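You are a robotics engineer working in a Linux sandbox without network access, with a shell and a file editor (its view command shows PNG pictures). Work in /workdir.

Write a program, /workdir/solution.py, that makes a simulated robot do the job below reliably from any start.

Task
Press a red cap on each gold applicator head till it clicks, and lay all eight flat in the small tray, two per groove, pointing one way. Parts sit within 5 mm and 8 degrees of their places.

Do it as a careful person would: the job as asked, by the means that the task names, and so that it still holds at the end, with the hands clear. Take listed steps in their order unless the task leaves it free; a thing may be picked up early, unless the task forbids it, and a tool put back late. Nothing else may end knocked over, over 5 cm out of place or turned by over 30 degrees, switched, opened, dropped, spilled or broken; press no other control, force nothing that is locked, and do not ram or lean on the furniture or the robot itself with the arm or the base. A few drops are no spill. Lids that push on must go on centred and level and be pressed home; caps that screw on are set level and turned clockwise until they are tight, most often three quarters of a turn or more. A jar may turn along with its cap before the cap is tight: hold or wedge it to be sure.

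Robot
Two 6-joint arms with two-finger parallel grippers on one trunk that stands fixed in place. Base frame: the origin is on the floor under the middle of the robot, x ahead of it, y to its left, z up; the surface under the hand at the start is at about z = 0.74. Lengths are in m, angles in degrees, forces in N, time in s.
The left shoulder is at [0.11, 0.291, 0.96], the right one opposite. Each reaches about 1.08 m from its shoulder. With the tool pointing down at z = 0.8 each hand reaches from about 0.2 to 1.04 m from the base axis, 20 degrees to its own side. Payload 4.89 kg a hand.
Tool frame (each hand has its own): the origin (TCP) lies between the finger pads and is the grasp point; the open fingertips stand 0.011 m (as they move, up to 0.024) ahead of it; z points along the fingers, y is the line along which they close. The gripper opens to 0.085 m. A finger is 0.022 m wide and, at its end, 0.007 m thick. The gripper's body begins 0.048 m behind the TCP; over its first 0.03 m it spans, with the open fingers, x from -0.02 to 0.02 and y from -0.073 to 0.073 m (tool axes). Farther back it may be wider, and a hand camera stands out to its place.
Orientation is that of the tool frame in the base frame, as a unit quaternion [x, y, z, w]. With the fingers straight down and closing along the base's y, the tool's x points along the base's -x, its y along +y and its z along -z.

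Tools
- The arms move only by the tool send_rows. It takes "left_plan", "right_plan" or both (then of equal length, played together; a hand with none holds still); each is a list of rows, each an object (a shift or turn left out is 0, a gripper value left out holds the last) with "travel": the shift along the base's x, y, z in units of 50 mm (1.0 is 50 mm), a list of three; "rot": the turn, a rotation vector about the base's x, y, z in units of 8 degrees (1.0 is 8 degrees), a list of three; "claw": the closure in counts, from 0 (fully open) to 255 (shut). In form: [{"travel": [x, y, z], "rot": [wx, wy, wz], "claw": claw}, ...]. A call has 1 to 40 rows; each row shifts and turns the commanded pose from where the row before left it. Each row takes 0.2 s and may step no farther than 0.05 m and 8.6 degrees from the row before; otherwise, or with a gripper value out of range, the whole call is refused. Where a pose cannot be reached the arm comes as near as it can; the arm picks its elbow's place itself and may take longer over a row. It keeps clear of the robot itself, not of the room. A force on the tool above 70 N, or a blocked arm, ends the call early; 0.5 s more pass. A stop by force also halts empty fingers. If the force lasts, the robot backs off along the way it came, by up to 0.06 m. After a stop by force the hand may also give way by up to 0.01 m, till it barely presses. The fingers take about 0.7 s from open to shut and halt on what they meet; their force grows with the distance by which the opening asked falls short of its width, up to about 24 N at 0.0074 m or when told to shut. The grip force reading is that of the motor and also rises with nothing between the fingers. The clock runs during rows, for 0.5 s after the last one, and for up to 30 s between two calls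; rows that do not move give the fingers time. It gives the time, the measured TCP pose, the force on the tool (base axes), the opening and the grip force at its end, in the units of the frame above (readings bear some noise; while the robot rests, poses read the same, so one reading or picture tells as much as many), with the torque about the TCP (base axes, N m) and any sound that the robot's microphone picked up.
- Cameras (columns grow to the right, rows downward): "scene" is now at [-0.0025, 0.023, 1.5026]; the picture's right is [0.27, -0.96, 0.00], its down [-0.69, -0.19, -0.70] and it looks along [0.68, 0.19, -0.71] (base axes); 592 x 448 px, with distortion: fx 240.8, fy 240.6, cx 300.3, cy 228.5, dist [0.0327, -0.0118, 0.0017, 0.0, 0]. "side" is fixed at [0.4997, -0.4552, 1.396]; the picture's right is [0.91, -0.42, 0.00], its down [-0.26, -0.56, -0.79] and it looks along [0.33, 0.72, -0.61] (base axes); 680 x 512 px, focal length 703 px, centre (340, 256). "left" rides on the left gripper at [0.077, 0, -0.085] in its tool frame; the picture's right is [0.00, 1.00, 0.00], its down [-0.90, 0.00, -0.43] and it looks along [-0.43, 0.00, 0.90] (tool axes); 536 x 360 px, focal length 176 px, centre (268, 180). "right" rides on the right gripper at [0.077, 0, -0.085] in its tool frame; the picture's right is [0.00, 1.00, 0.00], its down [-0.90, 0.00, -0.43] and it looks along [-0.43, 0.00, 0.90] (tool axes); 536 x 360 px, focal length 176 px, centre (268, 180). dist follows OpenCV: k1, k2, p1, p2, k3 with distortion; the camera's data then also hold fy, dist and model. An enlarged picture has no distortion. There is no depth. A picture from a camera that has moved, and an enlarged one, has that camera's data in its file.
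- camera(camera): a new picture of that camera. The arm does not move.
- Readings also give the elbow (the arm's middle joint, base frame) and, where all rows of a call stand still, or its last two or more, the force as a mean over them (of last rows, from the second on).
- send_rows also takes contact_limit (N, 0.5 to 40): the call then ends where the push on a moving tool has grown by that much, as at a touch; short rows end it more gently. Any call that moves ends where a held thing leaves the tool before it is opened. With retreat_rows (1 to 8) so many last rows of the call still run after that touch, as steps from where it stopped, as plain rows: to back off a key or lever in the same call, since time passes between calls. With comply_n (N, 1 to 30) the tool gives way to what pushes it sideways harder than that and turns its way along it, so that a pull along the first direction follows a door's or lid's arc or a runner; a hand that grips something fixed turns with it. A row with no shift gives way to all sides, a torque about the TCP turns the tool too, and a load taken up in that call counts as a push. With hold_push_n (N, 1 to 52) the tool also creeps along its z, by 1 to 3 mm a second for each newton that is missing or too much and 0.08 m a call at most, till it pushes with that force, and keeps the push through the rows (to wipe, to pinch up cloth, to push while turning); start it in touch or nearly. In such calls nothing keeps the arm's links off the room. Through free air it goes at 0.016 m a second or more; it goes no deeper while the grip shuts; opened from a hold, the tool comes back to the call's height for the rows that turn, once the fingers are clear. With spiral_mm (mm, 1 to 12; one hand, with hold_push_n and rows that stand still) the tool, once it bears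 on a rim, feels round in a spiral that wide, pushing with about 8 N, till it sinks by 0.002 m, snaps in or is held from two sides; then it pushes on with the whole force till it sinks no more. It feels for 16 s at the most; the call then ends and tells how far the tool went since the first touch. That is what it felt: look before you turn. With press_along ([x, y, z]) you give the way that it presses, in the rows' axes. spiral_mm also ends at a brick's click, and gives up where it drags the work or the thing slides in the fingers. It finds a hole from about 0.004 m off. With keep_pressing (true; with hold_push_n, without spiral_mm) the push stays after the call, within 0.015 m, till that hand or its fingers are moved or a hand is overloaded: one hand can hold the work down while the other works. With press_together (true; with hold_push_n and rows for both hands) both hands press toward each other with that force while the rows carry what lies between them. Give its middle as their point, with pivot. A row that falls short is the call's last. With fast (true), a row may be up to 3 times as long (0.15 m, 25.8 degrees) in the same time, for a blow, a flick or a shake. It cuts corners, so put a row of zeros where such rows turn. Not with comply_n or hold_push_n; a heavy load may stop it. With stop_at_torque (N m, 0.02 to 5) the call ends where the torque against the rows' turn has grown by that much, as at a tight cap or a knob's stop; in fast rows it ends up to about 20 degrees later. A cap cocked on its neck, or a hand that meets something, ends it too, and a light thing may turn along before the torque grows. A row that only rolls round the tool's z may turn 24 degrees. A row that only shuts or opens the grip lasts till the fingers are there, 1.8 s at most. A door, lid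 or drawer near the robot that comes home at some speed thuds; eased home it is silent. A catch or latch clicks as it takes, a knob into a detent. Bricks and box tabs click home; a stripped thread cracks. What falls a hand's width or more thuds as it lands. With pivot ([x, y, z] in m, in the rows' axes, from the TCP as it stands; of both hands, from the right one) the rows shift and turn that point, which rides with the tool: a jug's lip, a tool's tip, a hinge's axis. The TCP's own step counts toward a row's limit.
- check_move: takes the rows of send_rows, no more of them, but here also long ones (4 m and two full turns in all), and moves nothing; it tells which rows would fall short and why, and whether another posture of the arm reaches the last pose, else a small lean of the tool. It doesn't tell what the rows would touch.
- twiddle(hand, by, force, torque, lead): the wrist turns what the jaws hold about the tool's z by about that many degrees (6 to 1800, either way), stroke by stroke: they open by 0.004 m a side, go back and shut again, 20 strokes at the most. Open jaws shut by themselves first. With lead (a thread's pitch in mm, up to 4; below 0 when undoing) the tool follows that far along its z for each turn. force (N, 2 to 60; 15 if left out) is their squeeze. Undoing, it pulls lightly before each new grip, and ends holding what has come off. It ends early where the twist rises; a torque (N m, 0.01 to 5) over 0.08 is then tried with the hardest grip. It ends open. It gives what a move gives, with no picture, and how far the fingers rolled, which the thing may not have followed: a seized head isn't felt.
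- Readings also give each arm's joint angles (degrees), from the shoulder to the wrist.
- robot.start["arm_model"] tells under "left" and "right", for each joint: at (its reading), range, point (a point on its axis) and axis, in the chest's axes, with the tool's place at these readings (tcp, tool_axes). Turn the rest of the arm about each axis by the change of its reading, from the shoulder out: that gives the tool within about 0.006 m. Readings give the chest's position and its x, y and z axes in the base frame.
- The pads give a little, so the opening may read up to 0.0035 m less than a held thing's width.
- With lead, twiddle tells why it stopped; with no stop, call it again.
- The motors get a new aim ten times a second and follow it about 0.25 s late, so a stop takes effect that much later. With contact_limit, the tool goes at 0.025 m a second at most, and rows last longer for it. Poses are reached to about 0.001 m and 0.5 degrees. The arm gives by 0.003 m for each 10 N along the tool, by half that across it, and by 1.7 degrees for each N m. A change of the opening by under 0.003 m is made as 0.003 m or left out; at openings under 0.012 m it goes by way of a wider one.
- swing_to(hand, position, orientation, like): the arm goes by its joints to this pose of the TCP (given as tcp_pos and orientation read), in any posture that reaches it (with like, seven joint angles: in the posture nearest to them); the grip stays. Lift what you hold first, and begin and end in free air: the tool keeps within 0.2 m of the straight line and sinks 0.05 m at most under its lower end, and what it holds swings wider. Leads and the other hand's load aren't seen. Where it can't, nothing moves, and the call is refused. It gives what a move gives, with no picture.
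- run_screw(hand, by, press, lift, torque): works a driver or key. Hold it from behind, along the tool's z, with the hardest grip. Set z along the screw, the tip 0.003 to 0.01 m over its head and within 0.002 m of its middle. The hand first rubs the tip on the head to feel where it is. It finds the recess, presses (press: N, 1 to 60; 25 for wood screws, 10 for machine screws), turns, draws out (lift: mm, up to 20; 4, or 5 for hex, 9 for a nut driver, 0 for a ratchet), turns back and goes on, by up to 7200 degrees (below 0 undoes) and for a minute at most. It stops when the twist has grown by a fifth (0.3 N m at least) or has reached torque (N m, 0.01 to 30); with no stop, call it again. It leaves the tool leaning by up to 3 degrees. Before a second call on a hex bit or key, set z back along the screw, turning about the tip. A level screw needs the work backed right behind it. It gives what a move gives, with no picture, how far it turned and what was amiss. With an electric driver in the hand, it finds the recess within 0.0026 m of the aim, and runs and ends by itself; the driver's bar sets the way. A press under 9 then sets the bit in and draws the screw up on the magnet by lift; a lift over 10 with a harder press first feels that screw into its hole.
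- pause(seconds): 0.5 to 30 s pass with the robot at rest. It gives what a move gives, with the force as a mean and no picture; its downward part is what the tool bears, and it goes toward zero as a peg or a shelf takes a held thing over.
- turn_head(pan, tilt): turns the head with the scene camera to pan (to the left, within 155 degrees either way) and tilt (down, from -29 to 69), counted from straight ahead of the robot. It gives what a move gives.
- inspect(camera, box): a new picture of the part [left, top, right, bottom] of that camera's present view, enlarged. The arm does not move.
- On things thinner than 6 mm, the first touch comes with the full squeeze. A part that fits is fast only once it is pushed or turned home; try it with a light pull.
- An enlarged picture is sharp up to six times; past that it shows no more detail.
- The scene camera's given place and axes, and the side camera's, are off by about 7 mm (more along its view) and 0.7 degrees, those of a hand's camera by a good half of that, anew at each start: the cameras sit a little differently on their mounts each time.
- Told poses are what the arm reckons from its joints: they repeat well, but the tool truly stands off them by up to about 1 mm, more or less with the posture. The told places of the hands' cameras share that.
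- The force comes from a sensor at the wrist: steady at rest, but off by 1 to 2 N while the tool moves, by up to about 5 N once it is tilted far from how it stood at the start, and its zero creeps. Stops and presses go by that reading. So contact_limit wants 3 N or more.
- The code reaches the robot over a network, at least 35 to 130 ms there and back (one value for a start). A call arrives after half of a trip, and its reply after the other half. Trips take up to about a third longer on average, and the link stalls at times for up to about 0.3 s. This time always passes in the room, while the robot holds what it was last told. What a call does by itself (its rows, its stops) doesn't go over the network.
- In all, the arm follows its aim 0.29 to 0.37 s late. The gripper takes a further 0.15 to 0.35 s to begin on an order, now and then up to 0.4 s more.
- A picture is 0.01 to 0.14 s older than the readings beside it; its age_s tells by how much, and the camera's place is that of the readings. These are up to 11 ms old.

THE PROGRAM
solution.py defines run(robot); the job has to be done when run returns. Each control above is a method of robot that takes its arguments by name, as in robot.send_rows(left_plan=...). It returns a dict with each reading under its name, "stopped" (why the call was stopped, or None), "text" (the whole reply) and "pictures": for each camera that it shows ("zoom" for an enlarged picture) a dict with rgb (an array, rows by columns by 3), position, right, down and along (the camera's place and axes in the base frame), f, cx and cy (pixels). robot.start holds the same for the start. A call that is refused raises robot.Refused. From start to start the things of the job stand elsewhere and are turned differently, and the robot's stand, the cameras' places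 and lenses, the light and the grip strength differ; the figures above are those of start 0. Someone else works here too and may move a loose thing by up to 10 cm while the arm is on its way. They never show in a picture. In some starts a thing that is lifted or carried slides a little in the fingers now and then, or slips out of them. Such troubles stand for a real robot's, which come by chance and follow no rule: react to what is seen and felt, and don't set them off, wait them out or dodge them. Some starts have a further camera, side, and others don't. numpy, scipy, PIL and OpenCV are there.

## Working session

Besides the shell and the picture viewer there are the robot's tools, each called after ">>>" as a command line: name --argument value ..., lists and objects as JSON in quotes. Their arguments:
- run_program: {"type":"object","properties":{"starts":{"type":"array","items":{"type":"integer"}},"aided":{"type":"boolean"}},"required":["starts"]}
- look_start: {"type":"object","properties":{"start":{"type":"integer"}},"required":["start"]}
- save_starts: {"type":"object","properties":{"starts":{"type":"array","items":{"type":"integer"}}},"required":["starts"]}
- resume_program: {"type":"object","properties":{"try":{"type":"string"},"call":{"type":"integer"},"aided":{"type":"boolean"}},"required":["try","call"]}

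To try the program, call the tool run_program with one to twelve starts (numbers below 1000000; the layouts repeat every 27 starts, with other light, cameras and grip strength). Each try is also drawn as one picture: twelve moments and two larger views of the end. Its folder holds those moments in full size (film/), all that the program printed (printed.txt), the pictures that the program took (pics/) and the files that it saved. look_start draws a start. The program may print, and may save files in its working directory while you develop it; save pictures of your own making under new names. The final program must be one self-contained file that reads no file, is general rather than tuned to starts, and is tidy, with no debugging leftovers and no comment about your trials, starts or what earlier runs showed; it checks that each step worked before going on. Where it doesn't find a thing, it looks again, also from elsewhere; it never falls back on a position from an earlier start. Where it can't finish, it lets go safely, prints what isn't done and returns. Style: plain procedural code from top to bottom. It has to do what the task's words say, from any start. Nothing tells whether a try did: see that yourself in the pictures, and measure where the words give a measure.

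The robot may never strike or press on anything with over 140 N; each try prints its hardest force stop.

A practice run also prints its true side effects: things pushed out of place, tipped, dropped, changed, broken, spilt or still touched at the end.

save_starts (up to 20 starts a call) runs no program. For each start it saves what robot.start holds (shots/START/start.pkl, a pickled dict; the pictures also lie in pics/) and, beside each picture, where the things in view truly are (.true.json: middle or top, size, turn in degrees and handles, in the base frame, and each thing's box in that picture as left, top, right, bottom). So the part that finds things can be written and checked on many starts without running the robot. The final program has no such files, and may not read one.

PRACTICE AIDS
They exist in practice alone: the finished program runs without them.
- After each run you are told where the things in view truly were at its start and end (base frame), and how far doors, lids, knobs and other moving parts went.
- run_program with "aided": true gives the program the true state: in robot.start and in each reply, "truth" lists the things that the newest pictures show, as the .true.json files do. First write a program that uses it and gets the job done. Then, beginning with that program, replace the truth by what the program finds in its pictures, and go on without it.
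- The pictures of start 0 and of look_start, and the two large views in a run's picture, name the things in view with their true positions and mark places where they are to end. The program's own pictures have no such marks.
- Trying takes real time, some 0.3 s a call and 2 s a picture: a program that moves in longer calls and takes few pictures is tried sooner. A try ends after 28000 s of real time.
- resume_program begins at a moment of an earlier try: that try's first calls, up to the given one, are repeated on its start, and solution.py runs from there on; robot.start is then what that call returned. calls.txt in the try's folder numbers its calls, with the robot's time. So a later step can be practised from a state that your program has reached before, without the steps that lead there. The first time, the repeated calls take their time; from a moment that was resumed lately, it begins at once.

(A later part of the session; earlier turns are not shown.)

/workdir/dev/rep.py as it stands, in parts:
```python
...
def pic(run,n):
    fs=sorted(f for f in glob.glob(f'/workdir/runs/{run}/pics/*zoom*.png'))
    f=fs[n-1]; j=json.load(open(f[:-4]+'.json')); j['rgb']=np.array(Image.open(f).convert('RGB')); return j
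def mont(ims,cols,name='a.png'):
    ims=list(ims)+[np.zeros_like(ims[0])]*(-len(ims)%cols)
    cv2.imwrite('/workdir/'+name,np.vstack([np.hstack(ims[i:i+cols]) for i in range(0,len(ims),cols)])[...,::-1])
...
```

```bash
cd /workdir; L=runs/008_start0/log.txt; grep -v "^ *[0-9.]* p[0-9]*        " $L | grep -A14 -E "INSERT|SQUEEZE|LAY" | grep -v SURVEY | cut -c1-160 | head -190
```

```text
 480.7 p108 INSERT head[877.7 151.5 746.6] yaw 19.0 up 0.99 out 0.0 err 0.99 table
 483.7 p109   examine head[877.  151.4 746.6] yaw 19.5 up 0.99 out 0.0 err 0.10 table moved [-0.7 -0.2  0. ] 0.6 
 483.7 p109   grasp cost 4.4 open 45.0 lean [-1.7  4.7] roll 29 room 25 q7 27.9
 487.2 p109    descend missing 0.0 err [0.1 0.2 0.2] F [0.3, -0.2, -0.5]
 489.2 p109    gap asked 25.5 got 31.2 force 13.8
 493.8 p110   hold head shift [ 1.8 -0.  -1.2] pitch 1.3 err 0.10 (was 0.42)
 498.9 p110    descend missing 3.1 err [ 0.5 -0.2  3.1] F [0.3, -0.5, 0.0]
 503.6 p110    gap asked 41.2 got 41.3 force 0.2
 503.6 p110 SQUEEZE pair[834.6 228.9 748.8] yaw -89.3 up 1.00 out 4.0 err inf table
 507.6 p111   examine pair[834.4 228.7 748.8] yaw -90.1 up 1.00 out 6.7 err 0.16 table moved [-0.2 -0.2  0. ] 0.8 
 507.6 p111   grasp cost 0.0 open 70.7 lean [ 0. -0.] roll 4 room 56 q7 4.8
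 511.3 p111    descend missing 0.0 err [-0.5 -0.  -0.1] F [-0.4, 0.2, -0.7]
 517.1 p111    send None ['heard: snap']
 517.1 p111    gap asked 0.0 got 50.5 force 23.8
 518.5 p111    gap asked 62.5 got 62.8 force 0.1
 518.5 p111 CHECK_CAP cap[678.8 386.4 748.8] yaw -88.4 up 1.00 out 0.0 err 0.17 table
 522.6 p112   examine cap[678.9 385.4 748.8] yaw -88.5 up 1.00 out 0.0 err 0.16 table moved [ 0. -1.  0.] 0.0 mouth
 522.6 p112 INSERT head[599.4 390.1 746.6] yaw 65.6 up 0.99 out 0.0 err 1.47 table
 524.5 p113   examine head[598.7 386.6 746.6] yaw 66.8 up 0.99 out 0.0 err 0.09 table moved [-0.7 -3.4  0. ] 1.2 
 524.5 p113   grasp cost 0.4 open 45.0 lean [-4.6  2. ] roll -124 room 54 q7 -125.5
 528.0 p113    descend missing 0.0 err [0.2 0.1 0.2] F [-0.1, -0.4, -0.3]
 530.2 p113    gap asked 25.5 got 30.7 force 13.7
 537.2 p114   hold head shift [-0.8  0.  -1.3] pitch 1.5 err 0.17 (was 0.74)
 537.2 p115   examine cap[678.7 385.3 748.8] yaw -88.5 up 1.00 out 0.0 err 0.14 table moved [-0.1 -0.1  0. ] 0.0 mouth
 542.1 p115    descend missing 3.2 err [0.5 0.3 3.2] F [0.3, -0.4, -0.5]
 547.0 p115    gap asked 40.7 got 40.5 force 0.1
 547.0 p115 SQUEEZE pair[678.8 383.6 748.8] yaw -88.5 up 1.00 out 4.0 err inf table
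 551.0 p116   examine pair[678.9 383.5 748.8] yaw -88.7 up 1.00 out 6.9 err 0.16 table moved [ 0.1 -0.1  0. ] 0.2 
 551.0 p116   grasp cost 0.0 open 70.9 lean [ 0. -0.] roll -8 room 56 q7 -7.7
 554.8 p116    descend missing 0.0 err [-0.3  0.1 -0.4] F [0.0, -0.2, -0.1]
 560.5 p116    send None ['heard: snap']
 560.5 p116    gap asked 0.0 got 50.5 force 23.4
 561.9 p116    gap asked 62.5 got 62.8 force 0.1
 561.9 p116 INSERT head[768.2 379.4 746.6] yaw -23.9 up 0.99 out 0.0 err 0.88 table
 567.6 p117   examine head[768.1 378.7 746.6] yaw -24.1 up 0.99 out 0.0 err 0.16 table moved [-0.1 -0.7  0. ] 0.2 
 567.6 p117   grasp cost 0.4 open 45.0 lean [2.  4.6] roll 149 room 54 q7 148.6
 571.1 p117    descend missing 0.0 err [-0.4 -1.  -0.1] F [0.2, -0.4, -0.5]
 573.2 p117    gap asked 25.5 got 30.7 force 14.6
 575.6 p118   hold head shift [-1.1  0.   2.5] pitch -10.3 err 0.39 (was 0.49)
 575.6 p118   ADOPTED slide
 575.6 p119   examine cap[796.7 448.1 748.8] yaw -29.1 up 1.00 out 0.0 err 0.22 table moved [0.7 4.1 0. ] 0.6 mouth
 581.0 p119    descend missing 3.9 err [-0.2 -0.8  4. ] F [-0.2, -0.6, 0.6]
 585.7 p119    gap asked 40.7 got 40.5 force 0.1
 585.7 p119 SQUEEZE pair[798.2 447.2 748.8] yaw -29.1 up 1.00 out 4.0 err inf table
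 594.3 p120   examine pair[804.  444.3 748.8] yaw -29.2 up 1.00 out 10.4 err 0.49 table moved [ 5.7 -3.   0. ] 0.1 
 594.3 p120   grasp cost 0.0 open 74.4 lean [ 0. -0.] roll -131 room 56 q7 -131.9
 595.9 p120    gap asked 74.4 got 74.5 force 0.0
 599.5 p120    descend missing 12.6 err [ 0.1  0.1 12.8] F [0.3, -0.4, 0.2]
 599.5 p120 !! in straddle : the fingers met something on the way down
 612.3 p124 MOVE_ASIDE cap[696.9 216.3 762.8] yaw -87.4 up 1.00 out 0.0 err 1.33 astray
 621.2 p126   examine cap[696.9 216.7 753.5] yaw -88.0 up 1.00 out 0.0 err 0.65 groove moved [ 0.   0.4 -9.3] 4.4 mouth
 621.2 p126 MOVE_ASIDE cap[590.  269.9 762.8] yaw -90.6 up 1.00 out 0.0 err 1.02 astray
 628.5 p128   examine cap[587.2 271.  753.2] yaw 91.9 up 1.00 out 0.0 err 0.55 groove moved [-2.7  1.  -9.7] 177.5 mouth
 628.5 p128 MOVE_ASIDE cap[644.  220.2 762.8] yaw -87.5 up 1.00 out 0.0 err 0.88 astray
 635.6 p130   examine cap[643.  220.1 752.5] yaw -88.3 up 1.00 out 0.0 err 0.42 groove moved [ -0.9  -0.1 -10.3] 3.8 mouth
 635.6 p130 MOVE_ASIDE cap[591.2 223.4 762.8] yaw -88.6 up 1.00 out 0.0 err 0.92 astray
 643.0 p132   examine cap[587.5 224.3 755.3] yaw -84.5 up 0.98 out 0.0 err 0.71 astray moved [-3.7  0.9 -7.5] 12.2 mouth
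--
1049.1 p244 SQUEEZE pair[834.9 230.3 748.8] yaw -89.7 up 1.00 out 0.1 err 0.22 table
1051.1 p245   examine pair[834.5 229.8 748.8] yaw -89.8 up 1.00 out 0.4 err 0.07 table moved [-0.4 -0.5  0. ] 0.1 
1051.1 p245   grasp cost 0.0 open 64.4 lean [ 0. -0.] roll 4 room 58 q7 4.1
1054.8 p245    descend missing 0.0 err [ 0.6 -0.5  0. ] F [0.3, -0.4, -0.8]
1060.5 p245    gap asked 0.0 got 50.5 force 24.4
1061.9 p245    gap asked 62.5 got 62.8 force 0.0
1061.9 p245 SQUEEZE pair[679.2 386.3 748.8] yaw -87.9 up 1.00 out 0.0 err 0.53 table
1064.9 p246   examine pair[678.8 384.9 748.8] yaw -88.1 up 1.00 out 0.3 err 0.09 table moved [-0.3 -1.4  0. ] 0.2 
1064.9 p246   grasp cost 0.0 open 64.3 lean [ 0. -0.] roll -7 room 58 q7 -7.6
1068.8 p246    descend missing 0.0 err [0.2 0.6 0. ] F [0.3, -0.5, -0.7]
1074.5 p246    gap asked 0.0 got 50.5 force 23.6
1076.1 p246    gap asked 62.5 got 62.8 force 0.0
1076.1 p246 MOVE_ASIDE cap[750.7 234.9 752.5] yaw -87.8 up 1.00 out 0.0 err 0.31 groove
1078.9 p247   examine cap[750.8 235.  752.5] yaw -87.7 up 1.00 out 0.0 err 0.08 groove moved [0.2 0.  0. ] 0.1 mouth
1078.9 p247   grasp cost 6.0 open 56.0 lean [0.2 0. ] roll 7 room 72 q7 6.2
1082.0 p247    descend missing 0.0 err [0.5 0.  0.2] F [0.4, -0.8, -0.7]
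1084.0 p247    gap asked 36.5 got 42.5 force 18.9
1091.8 p247    descend missing 3.8 err [0.4 0.7 3.8] F [-0.1, -0.5, -0.3]
1093.2 p247    gap asked 54.5 got 54.0 force 0.1
1093.2 p247   put cap[844.   96.  748.8] yaw -87.6 up 1.00 out 0.0 err 0.08
1093.2 p247 LAY pair[834.5 229.8 748.8] yaw -89.8 up 1.00 out 0.0 err 0.07 table
1096.9 p248   examine pair[834.1 230.6 748.8] yaw -89.4 up 1.00 out 0.0 err 0.10 table moved [-0.4  0.9  0. ] 0.4 
1096.9 p248   grasp cost 0.0 open 45.0 lean [ 0. -0.] roll 95 room 46 q7 94.3
1100.6 p248    descend missing 0.0 err [ 0.3 -0.9 -0.3] F [0.0, -0.6, -0.1]
1102.7 p248    gap asked 25.5 got 30.7 force 14.0
1105.0 p249   tray tray[668.1 254.7 739.8] yaw 2.2 up 1.00 out 0.0 err 0.37 moved [-1.8 -0.6  0. ] 0.10
1105.0 p250   hold pair shift [ 0.4  0.  -2.4] pitch 1.5 err 0.15 (was 0.85)
1108.8 p250    descend missing 0.0 err [ 0.1 -0.2  0.2] F [0.3, -0.3, -0.6]
1110.9 p250    gap asked 38.7 got 38.5 force 0.1
1112.6 p251   examine pair[751.2 232.6 751.8] yaw -87.0 up 1.00 out 0.0 err 0.33 placed moved [1.2 1.1 0. ] 0.8 
1112.6 p251 LAY pair[678.8 384.9 748.8] yaw -88.1 up 1.00 out 0.0 err 0.09 table
1114.8 p252   examine pair[678.8 387.3 748.8] yaw -88.4 up 1.00 out 0.0 err 0.27 table moved [-0.   2.4  0. ] 0.3 
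1114.8 p252   grasp cost 0.0 open 45.0 lean [ 0. -0.] roll 82 room 65 q7 82.3
1118.5 p252    descend missing 0.0 err [ 0.4 -0.4  0. ] F [-0.1, -0.5, -0.4]
1120.7 p252    gap asked 25.5 got 30.7 force 13.7
1123.3 p253   tray tray[669.  255.  739.8] yaw 2.2 up 1.00 out 0.0 err 0.21 moved [0.9 0.2 0. ] 0.03
1123.3 p254   hold pair shift [ 0.4  0.  -0.6] pitch -0.1 err 0.18 (was 0.26)
1127.1 p254    descend missing 0.0 err [ 0.2 -0.1  0.2] F [0.3, -0.5, -0.6]
1128.9 p254    gap asked 38.7 got 38.5 force 0.1
1134.5 p256   examine pair[748.8 283.3 753. ] yaw -88.3 up 1.00 out 0.0 err 0.30 placed moved [-0.1 -1.5  1.2] 2.5 
1134.5 p256 INSERT head[781.2 119.7 746.6] yaw 90.2 up 0.99 out 0.0 err 0.45 table
1139.4 p257   examine head[780.3 119.2 746.6] yaw 89.7 up 0.99 out 0.0 err 0.16 table moved [-0.9 -0.5  0. ] 0.5 
1139.4 p257   grasp cost 0.4 open 45.0 lean [-5.  0.] roll -78 room 54 q7 -77.2
1143.1 p257    descend missing 0.0 err [-0.2  0.3  1.1] F [0.3, -0.3, -0.7]
1145.2 p257    gap asked 25.5 got 31.2 force 14.0
1151.6 p258   hold head shift [-0.8 -0.  -0.6] pitch 1.7 err 0.16 (was 0.54)
1151.6 p259   examine cap[844.2  97.5 748.8] yaw -87.6 up 1.00 out 0.0 err 0.17 table moved [0.2 1.5 0. ] 0.0 mouth
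1156.8 p259    descend missing 4.1 err [0.4 0.1 4.1] F [0.3, -0.8, 0.1]
1161.7 p259    gap asked 41.2 got 41.3 force 0.2
1161.7 p259 SQUEEZE pair[844.3  95.2 748.8] yaw -87.6 up 1.00 out 4.0 err inf table
1165.9 p260   examine pair[844.   95.6 748.8] yaw -87.6 up 1.00 out 6.8 err 0.17 table moved [-0.4  0.4  0. ] 0.0 
1165.9 p260   grasp cost 0.0 open 70.8 lean [ 0. -0.] roll 16 room 56 q7 15.4
1169.8 p260    descend missing 0.0 err [ 0.2  0.  -0.4] F [0.4, -0.6, 0.1]
1175.5 p260    send None ['heard: snap']
1175.5 p260    gap asked 0.0 got 50.5 force 24.1
1176.9 p260    gap asked 62.5 got 62.8 force 0.2
1176.9 p260 MOVE_ASIDE cap[695.2 225.3 754.5] yaw -88.3 up 1.00 out 0.0 err 0.63 groove
1179.8 p261   examine cap[695.8 225.7 754.5] yaw -88.3 up 1.00 out 0.0 err 0.27 groove moved [0.5 0.3 0. ] 0.1 mouth
1179.8 p261   grasp cost 6.3 open 56.0 lean [-1.8  4.9] roll 6 room 77 q7 5.7
1183.1 p261    descend missing 0.0 err [ 0.1  0.1 -0.6] F [0.6, -0.8, -0.3]
1185.2 p261    gap asked 36.5 got 42.5 force 18.4
1193.5 p261    descend missing 5.6 err [0.1 0.4 5.6] F [0.4, -0.2, 0.4]
1194.9 p261    gap asked 54.5 got 54.0 force 0.0
1194.9 p261   put cap[724.  132.  748.8] yaw -178.1 up 1.00 out 0.0 err 0.27
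1194.9 p261 LAY pair[844.   95.6 748.8] yaw -87.6 up 1.00 out 0.0 err 0.17 table
1197.3 p262   examine pair[843.7  96.5 748.8] yaw -87.4 up 1.00 out 0.0 err 0.12 table moved [-0.2  0.9  0. ] 0.2 
1197.3 p262   grasp cost 0.0 open 45.0 lean [ 0. -0.] roll -74 room 34 q7 -74.2
1201.0 p262    descend missing 0.0 err [0.8 0.  0.2] F [0.2, -0.3, 0.0]
1203.0 p262    gap asked 25.5 got 31.2 force 14.0
1205.8 p263   tray tray[668.8 255.8 739.8] yaw 2.2 up 1.00 out 0.0 err 0.13 moved [-0.2  0.8  0. ] 0.05
1205.8 p264   hold pair shift [ 0.4  0.  -0.3] pitch 0.4 err 0.21 (was 0.28)
1209.6 p264    descend missing 0.0 err [ 0.1 -0.3  0. ] F [-0.4, 0.0, -0.5]
1211.5 p264    gap asked 38.7 got 38.5 force 0.0
1213.2 p265   examine pair[697.  230.1 751.8] yaw -88.3 up 1.00 out 0.0 err 0.22 placed moved [ 0.2 -0.4  0. ] 0.5 
1213.2 p265 INSERT head[658.8  84.5 746.6] yaw 106.5 up 0.99 out 0.0 err 1.12 table
1215.2 p266   examine head[658.9  82.6 746.6] yaw 101.9 up 0.99 out 0.0 err 0.08 table moved [ 0.1 -1.9  0. ] 4.7 
1215.2 p266   grasp cost 0.5 open 45.0 lean [-4.9 -1. ] roll -60 room 54 q7 -58.4
1220.3 p266    descend missing 0.0 err [ 0.3 -0.2 -0.5] F [-0.4, -0.5, -0.4]
1222.5 p266    gap asked 25.5 got 31.2 force 13.9
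1226.5 p267   hold head shift [ 0.4 -0.  -2.6] pitch 2.8 err 0.33 (was 0.68)
1226.5 p268   examine cap[724.9 131.2 748.8] yaw -177.8 up 1.00 out 0.0 err 0.17 table moved [ 0.9 -0.8  0. ] 0.3 mouth
1231.9 p268    descend missing 2.7 err [-0.  -0.3  2.7] F [0.1, -0.9, -0.1]
1236.6 p268    gap asked 41.2 got 41.3 force 0.1
1236.6 p268 SQUEEZE pair[723.  131.1 748.8] yaw -177.8 up 1.00 out 4.0 err inf table
1240.8 p269   examine pair[722.6 131.4 748.8] yaw -175.4 up 1.00 out 5.7 err 0.31 table moved [-0.4  0.3  0. ] 2.4 
1240.8 p269   grasp cost 0.0 open 69.7 lean [ 0. -0.] roll -73 room 57 q7 -74.6
1244.7 p269    descend missing 0.0 err [ 0.1 -0.   0.6] F [0.4, -0.2, -0.5]
1250.5 p269    send None ['heard: snap']
1250.5 p269    gap asked 0.0 got 50.5 force 23.3
1251.8 p269    gap asked 62.5 got 62.8 force 0.1
1251.8 p269 LAY pair[722.6 131.4 748.8] yaw -175.4 up 1.00 out 0.0 err 0.31 table
1256.0 p270   examine pair[722.8 131.2 748.8] yaw -175.6 up 1.00 out 0.0 err 0.13 table moved [ 0.2 -0.3  0. ] 0.2 
1256.0 p270   grasp cost 0.0 open 45.0 lean [ 0. -0.] roll 17 room 65 q7 17.3
1259.7 p270    descend missing 0.0 err [0.3 0.2 0.4] F [0.0, -0.2, -0.2]
1262.0 p270    gap asked 25.5 got 30.7 force 14.3
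1265.9 p271   tray tray[668.7 255.3 739.8] yaw 2.2 up 1.00 out 0.0 err 0.19 moved [-0.1 -0.4  0. ] 0.01
1265.9 p272   hold pair shift [ 0.4  0.  -1.4] pitch 2.1 err 0.20 (was 0.30)
1269.7 p272    descend missing 0.0 err [ 0.6 -0.5 -0.2] F [0.1, -0.5, -0.4]
1271.0 p272    gap asked 38.7 got 38.5 force 0.0
1276.6 p274   examine pair[694.7 281.3 753.5] yaw -88.6 up 1.00 out 0.0 err 0.32 placed moved [ 0.1 -1.2  1.6] 3.1 
1276.6 p274 MOVE_ASIDE cap[641.6 228.8 753. ] yaw -87.9 up 1.00 out 0.0 err 0.38 groove
1279.6 p275   examine cap[642.4 228.9 753. ] yaw -87.9 up 1.00 out 0.0 err 0.13 groove moved [0.8 0.1 0. ] 0.0 mouth
1279.6 p275   grasp cost 6.1 open 56.0 lean [-0.8 -0. ] roll 7 room 72 q7 7.6
1282.8 p275    descend missing 0.0 err [ 0.4  0.1 -0.2] F [0.2, 0.0, -0.2]
1284.8 p275    gap asked 36.5 got 42.5 force 18.6
--
1295.0 p275 INSERT head[717.7  46.7 746.6] yaw -95.0 up 0.99 out 0.0 err 0.53 table
1301.0 p276   examine head[717.5  46.2 746.6] yaw -95.3 up 0.99 out 0.0 err 0.12 table moved [-0.3 -0.5  0. ] 0.3 
1301.0 p276   grasp cost 0.4 open 45.0 lean [ 5.  -0.5] roll 104 room 54 q7 104.8
1304.9 p276    descend missing 0.0 err [-0.1 -0.   0.4] F [0.9, -0.2, -0.2]
1307.0 p276    gap asked 25.5 got 31.2 force 14.1
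1311.0 p277   hold head shift [ 2.3  0.  -1.9] pitch 3.0 err 0.34 (was 0.81)
1311.0 p278   examine cap[687.4 131.6 748.8] yaw -178.1 up 1.00 out 0.0 err 0.14 table moved [-0.6 -0.4  0. ] 0.3 mouth
1316.4 p278    descend missing 3.1 err [0.3 0.  3.1] F [0.2, -0.7, 0.2]
1321.3 p278    gap asked 41.2 got 41.3 force 0.0
1321.3 p278 SQUEEZE pair[685.5 131.5 748.8] yaw -178.1 up 1.00 out 4.0 err inf table
1325.4 p279   examine pair[683.  131.5 748.8] yaw -175.6 up 1.00 out 5.2 err 0.35 table moved [-2.4  0.   0. ] 2.5 
1325.4 p279   grasp cost 0.0 open 69.2 lean [ 0. -0.] roll -72 room 57 q7 -74.4
1329.3 p279    descend missing 0.0 err [ 0.2 -0.2  0.8] F [0.8, -0.3, 0.0]
1335.1 p279    send None ['heard: snap']
1335.1 p279    gap asked 0.0 got 50.5 force 23.8
1336.9 p279    gap asked 62.5 got 62.8 force 0.1
1336.9 p279 LAY pair[683.  131.5 748.8] yaw -175.6 up 1.00 out 0.0 err 0.35 table
1341.0 p280   examine pair[682.7 130.7 748.8] yaw -175.9 up 1.00 out 0.0 err 0.13 table moved [-0.3 -0.8  0. ] 0.3 
1341.0 p280   grasp cost 0.0 open 45.0 lean [ 0. -0.] roll -162 room 20 q7 -161.5
1344.7 p280    descend missing 0.0 err [-0.4  0.3 -0.6] F [0.7, -0.2, -0.1]
1346.8 p280    gap asked 25.5 got 30.7 force 13.4
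1350.9 p281   tray tray[669.2 256.6 739.8] yaw 2.2 up 1.00 out 0.0 err 0.13 moved [0.6 1.2 0. ] 0.05
1350.9 p282   hold pair shift [ 2.1  0.  -1.8] pitch 0.9 err 0.18 (was 0.74)
1354.7 p282    descend missing 0.0 err [-0.1  0.1 -0.3] F [-0.1, -0.2, 0.0]
1356.6 p282    gap asked 38.7 got 38.5 force 0.0
1358.3 p283   examine pair[643.3 230.2 751.8] yaw -87.9 up 1.00 out 0.0 err 0.40 placed moved [0. 1. 0.] 0.1 
```

```bash
cd /workdir/dev; cat > t2.py <<'E'
from rep import *
run=sys.argv[1]; ns=[int(a) for a in sys.argv[2:]]
ims=[]
for n in ns:
    im=pic(run,n)['rgb'].copy(); cv2.putText(im,'p%d'%n,(5,20),0,0.7,(0,255,0),2); ims.append(im)
mont(ims,3)
E
python3 t2.py 008_start0 117 118 119 120 110 114 250 267 277; L=../runs/008_start0/log.txt; tail -120 $L | grep -v "^ *[0-9.]* p[0-9]*        " | cut -c1-170 | tail -40
```

```text
1616.0 p337    descend missing 0.0 err [-0.4 -0.2 -0.2] F [0.0, -0.6, -0.2]
1618.1 p337    gap asked 25.5 got 31.2 force 14.2
1626.6 p338   hold head shift [ 2.1 -0.  -0.3] pitch -3.7 err 0.19 (was 0.98)
1626.6 p338   ADOPTED slide
1626.6 p339   examine cap[868.1 384.3 748.8] yaw 60.9 up 1.00 out 0.0 err 0.15 table moved [0.1 0.3 0. ] 0.5 mouth
1632.0 p339    descend missing 4.6 err [0.4 0.2 4.6] F [0.3, 0.0, 0.7]
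1636.7 p339    gap asked 41.2 got 41.3 force 0.1
1636.7 p339 SQUEEZE pair[868.9 385.9 748.8] yaw 60.9 up 1.00 out 4.0 err inf table
1640.9 p340   examine pair[872.9 391.7 748.8] yaw 57.1 up 1.00 out 15.0 err 0.35 table moved [4.  5.8 0. ] 3.8 
1640.9 p340   grasp cost 0.0 open 79.0 lean [ 0. -0.] roll -40 room 54 q7 -36.5
1642.4 p340    gap asked 79.0 got 79.3 force 0.0
1646.4 p340    descend missing 0.0 err [-0.2  0.1 -0.4] F [0.2, -0.6, -0.3]
1652.1 p340    send None ['heard: snap']
1652.1 p340    gap asked 0.0 got 50.0 force 23.7
1653.9 p340    gap asked 62.0 got 61.5 force 0.0
1653.9 p340 LAY pair[872.9 391.7 748.8] yaw 57.1 up 1.00 out 0.0 err 0.35 table
1658.1 p341   examine pair[873.7 391.8 748.8] yaw 57.5 up 1.00 out 0.0 err 0.11 table moved [0.8 0.1 0. ] 0.4 
1658.1 p341   grasp cost 0.0 open 45.0 lean [ 0. -0.] roll 50 room 20 q7 49.7
1661.6 p341    descend missing 0.0 err [-0.7 -0.1  0.2] F [-0.3, -0.3, 0.2]
1663.8 p341    gap asked 25.5 got 30.7 force 14.3
1669.4 p342   tray tray[669.4 256.7 739.8] yaw 2.2 up 1.00 out 0.0 err 0.21 moved [-0.   0.3  0. ] 0.01
1669.4 p343   hold pair shift [ 3.6  0.  -4.6] pitch -7.4 err 0.44 (was 1.21)
1669.4 p343   ADOPTED slide
1673.0 p343    descend missing 0.0 err [ 0.9 -0.4 -0.4] F [-0.4, 0.2, -0.3]
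1674.4 p343    gap asked 38.7 got 38.5 force 0.1
1679.9 p345   examine pair[640.8 281.4 753.3] yaw -88.5 up 1.00 out 0.0 err 0.67 placed moved [-0.6 -1.2  1.5] 4.3 
1700.3 p352 SURVEY tray[669.4 256.6 739.8] yaw 2.1 up 1.00 out 0.0 err 0.11 wall [ -1.3 100. ] 0.678 {'head': 2, 'cap': 2, 'pair': 6} cpu 3.6
1700.3 p352 MOVE_ASIDE pair[644.  228.4 762.8] yaw -87.5 up 1.00 out 1.5 err 1.06 astray
1709.9 p354   examine pair[642.9 229.3 752.4] yaw -87.7 up 1.00 out 1.0 err 0.58 placed moved [ -1.1   0.9 -10.4] 0.9 
1709.9 p354 MOVE_ASIDE pair[696.5 230.1 762.8] yaw -87.4 up 1.00 out 1.0 err 1.05 astray
1718.3 p356   examine pair[696.9 230.6 752.8] yaw -88.7 up 1.00 out 0.1 err 0.71 placed moved [  0.4   0.6 -10.1] 3.1 
1718.3 p356 MOVE_ASIDE pair[642.3 280.9 762.8] yaw -87.6 up 1.00 out 0.0 err 1.14 astray
1726.6 p358   examine pair[640.9 281.1 752.7] yaw -88.1 up 1.00 out 0.7 err 0.27 placed moved [ -1.4   0.2 -10.1] 1.0 
1726.6 p358 MOVE_ASIDE pair[694.6 282.5 762.8] yaw -87.8 up 1.00 out 0.1 err 1.06 astray
1735.0 p360   examine pair[694.9 282.6 752.8] yaw -88.4 up 1.00 out 0.7 err 0.30 placed moved [  0.3   0.1 -10. ] 1.3 
1735.0 p360 MOVE_ASIDE pair[747.  284.2 762.8] yaw -88.0 up 1.00 out 0.6 err 1.00 astray
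1743.5 p362   examine pair[749.  284.9 752.5] yaw -88.2 up 1.00 out 0.8 err 0.29 placed moved [  1.9   0.7 -10.3] 1.7 
1743.5 p362 MOVE_ASIDE pair[749.  232.3 762.8] yaw -87.5 up 1.00 out 1.3 err 0.97 astray
1752.2 p364   examine pair[751.1 233.3 752.5] yaw -88.3 up 1.00 out 0.0 err 0.50 placed moved [  2.    1.  -10.3] 1.8 
1752.2 p364 real 1536 cpu 141
```

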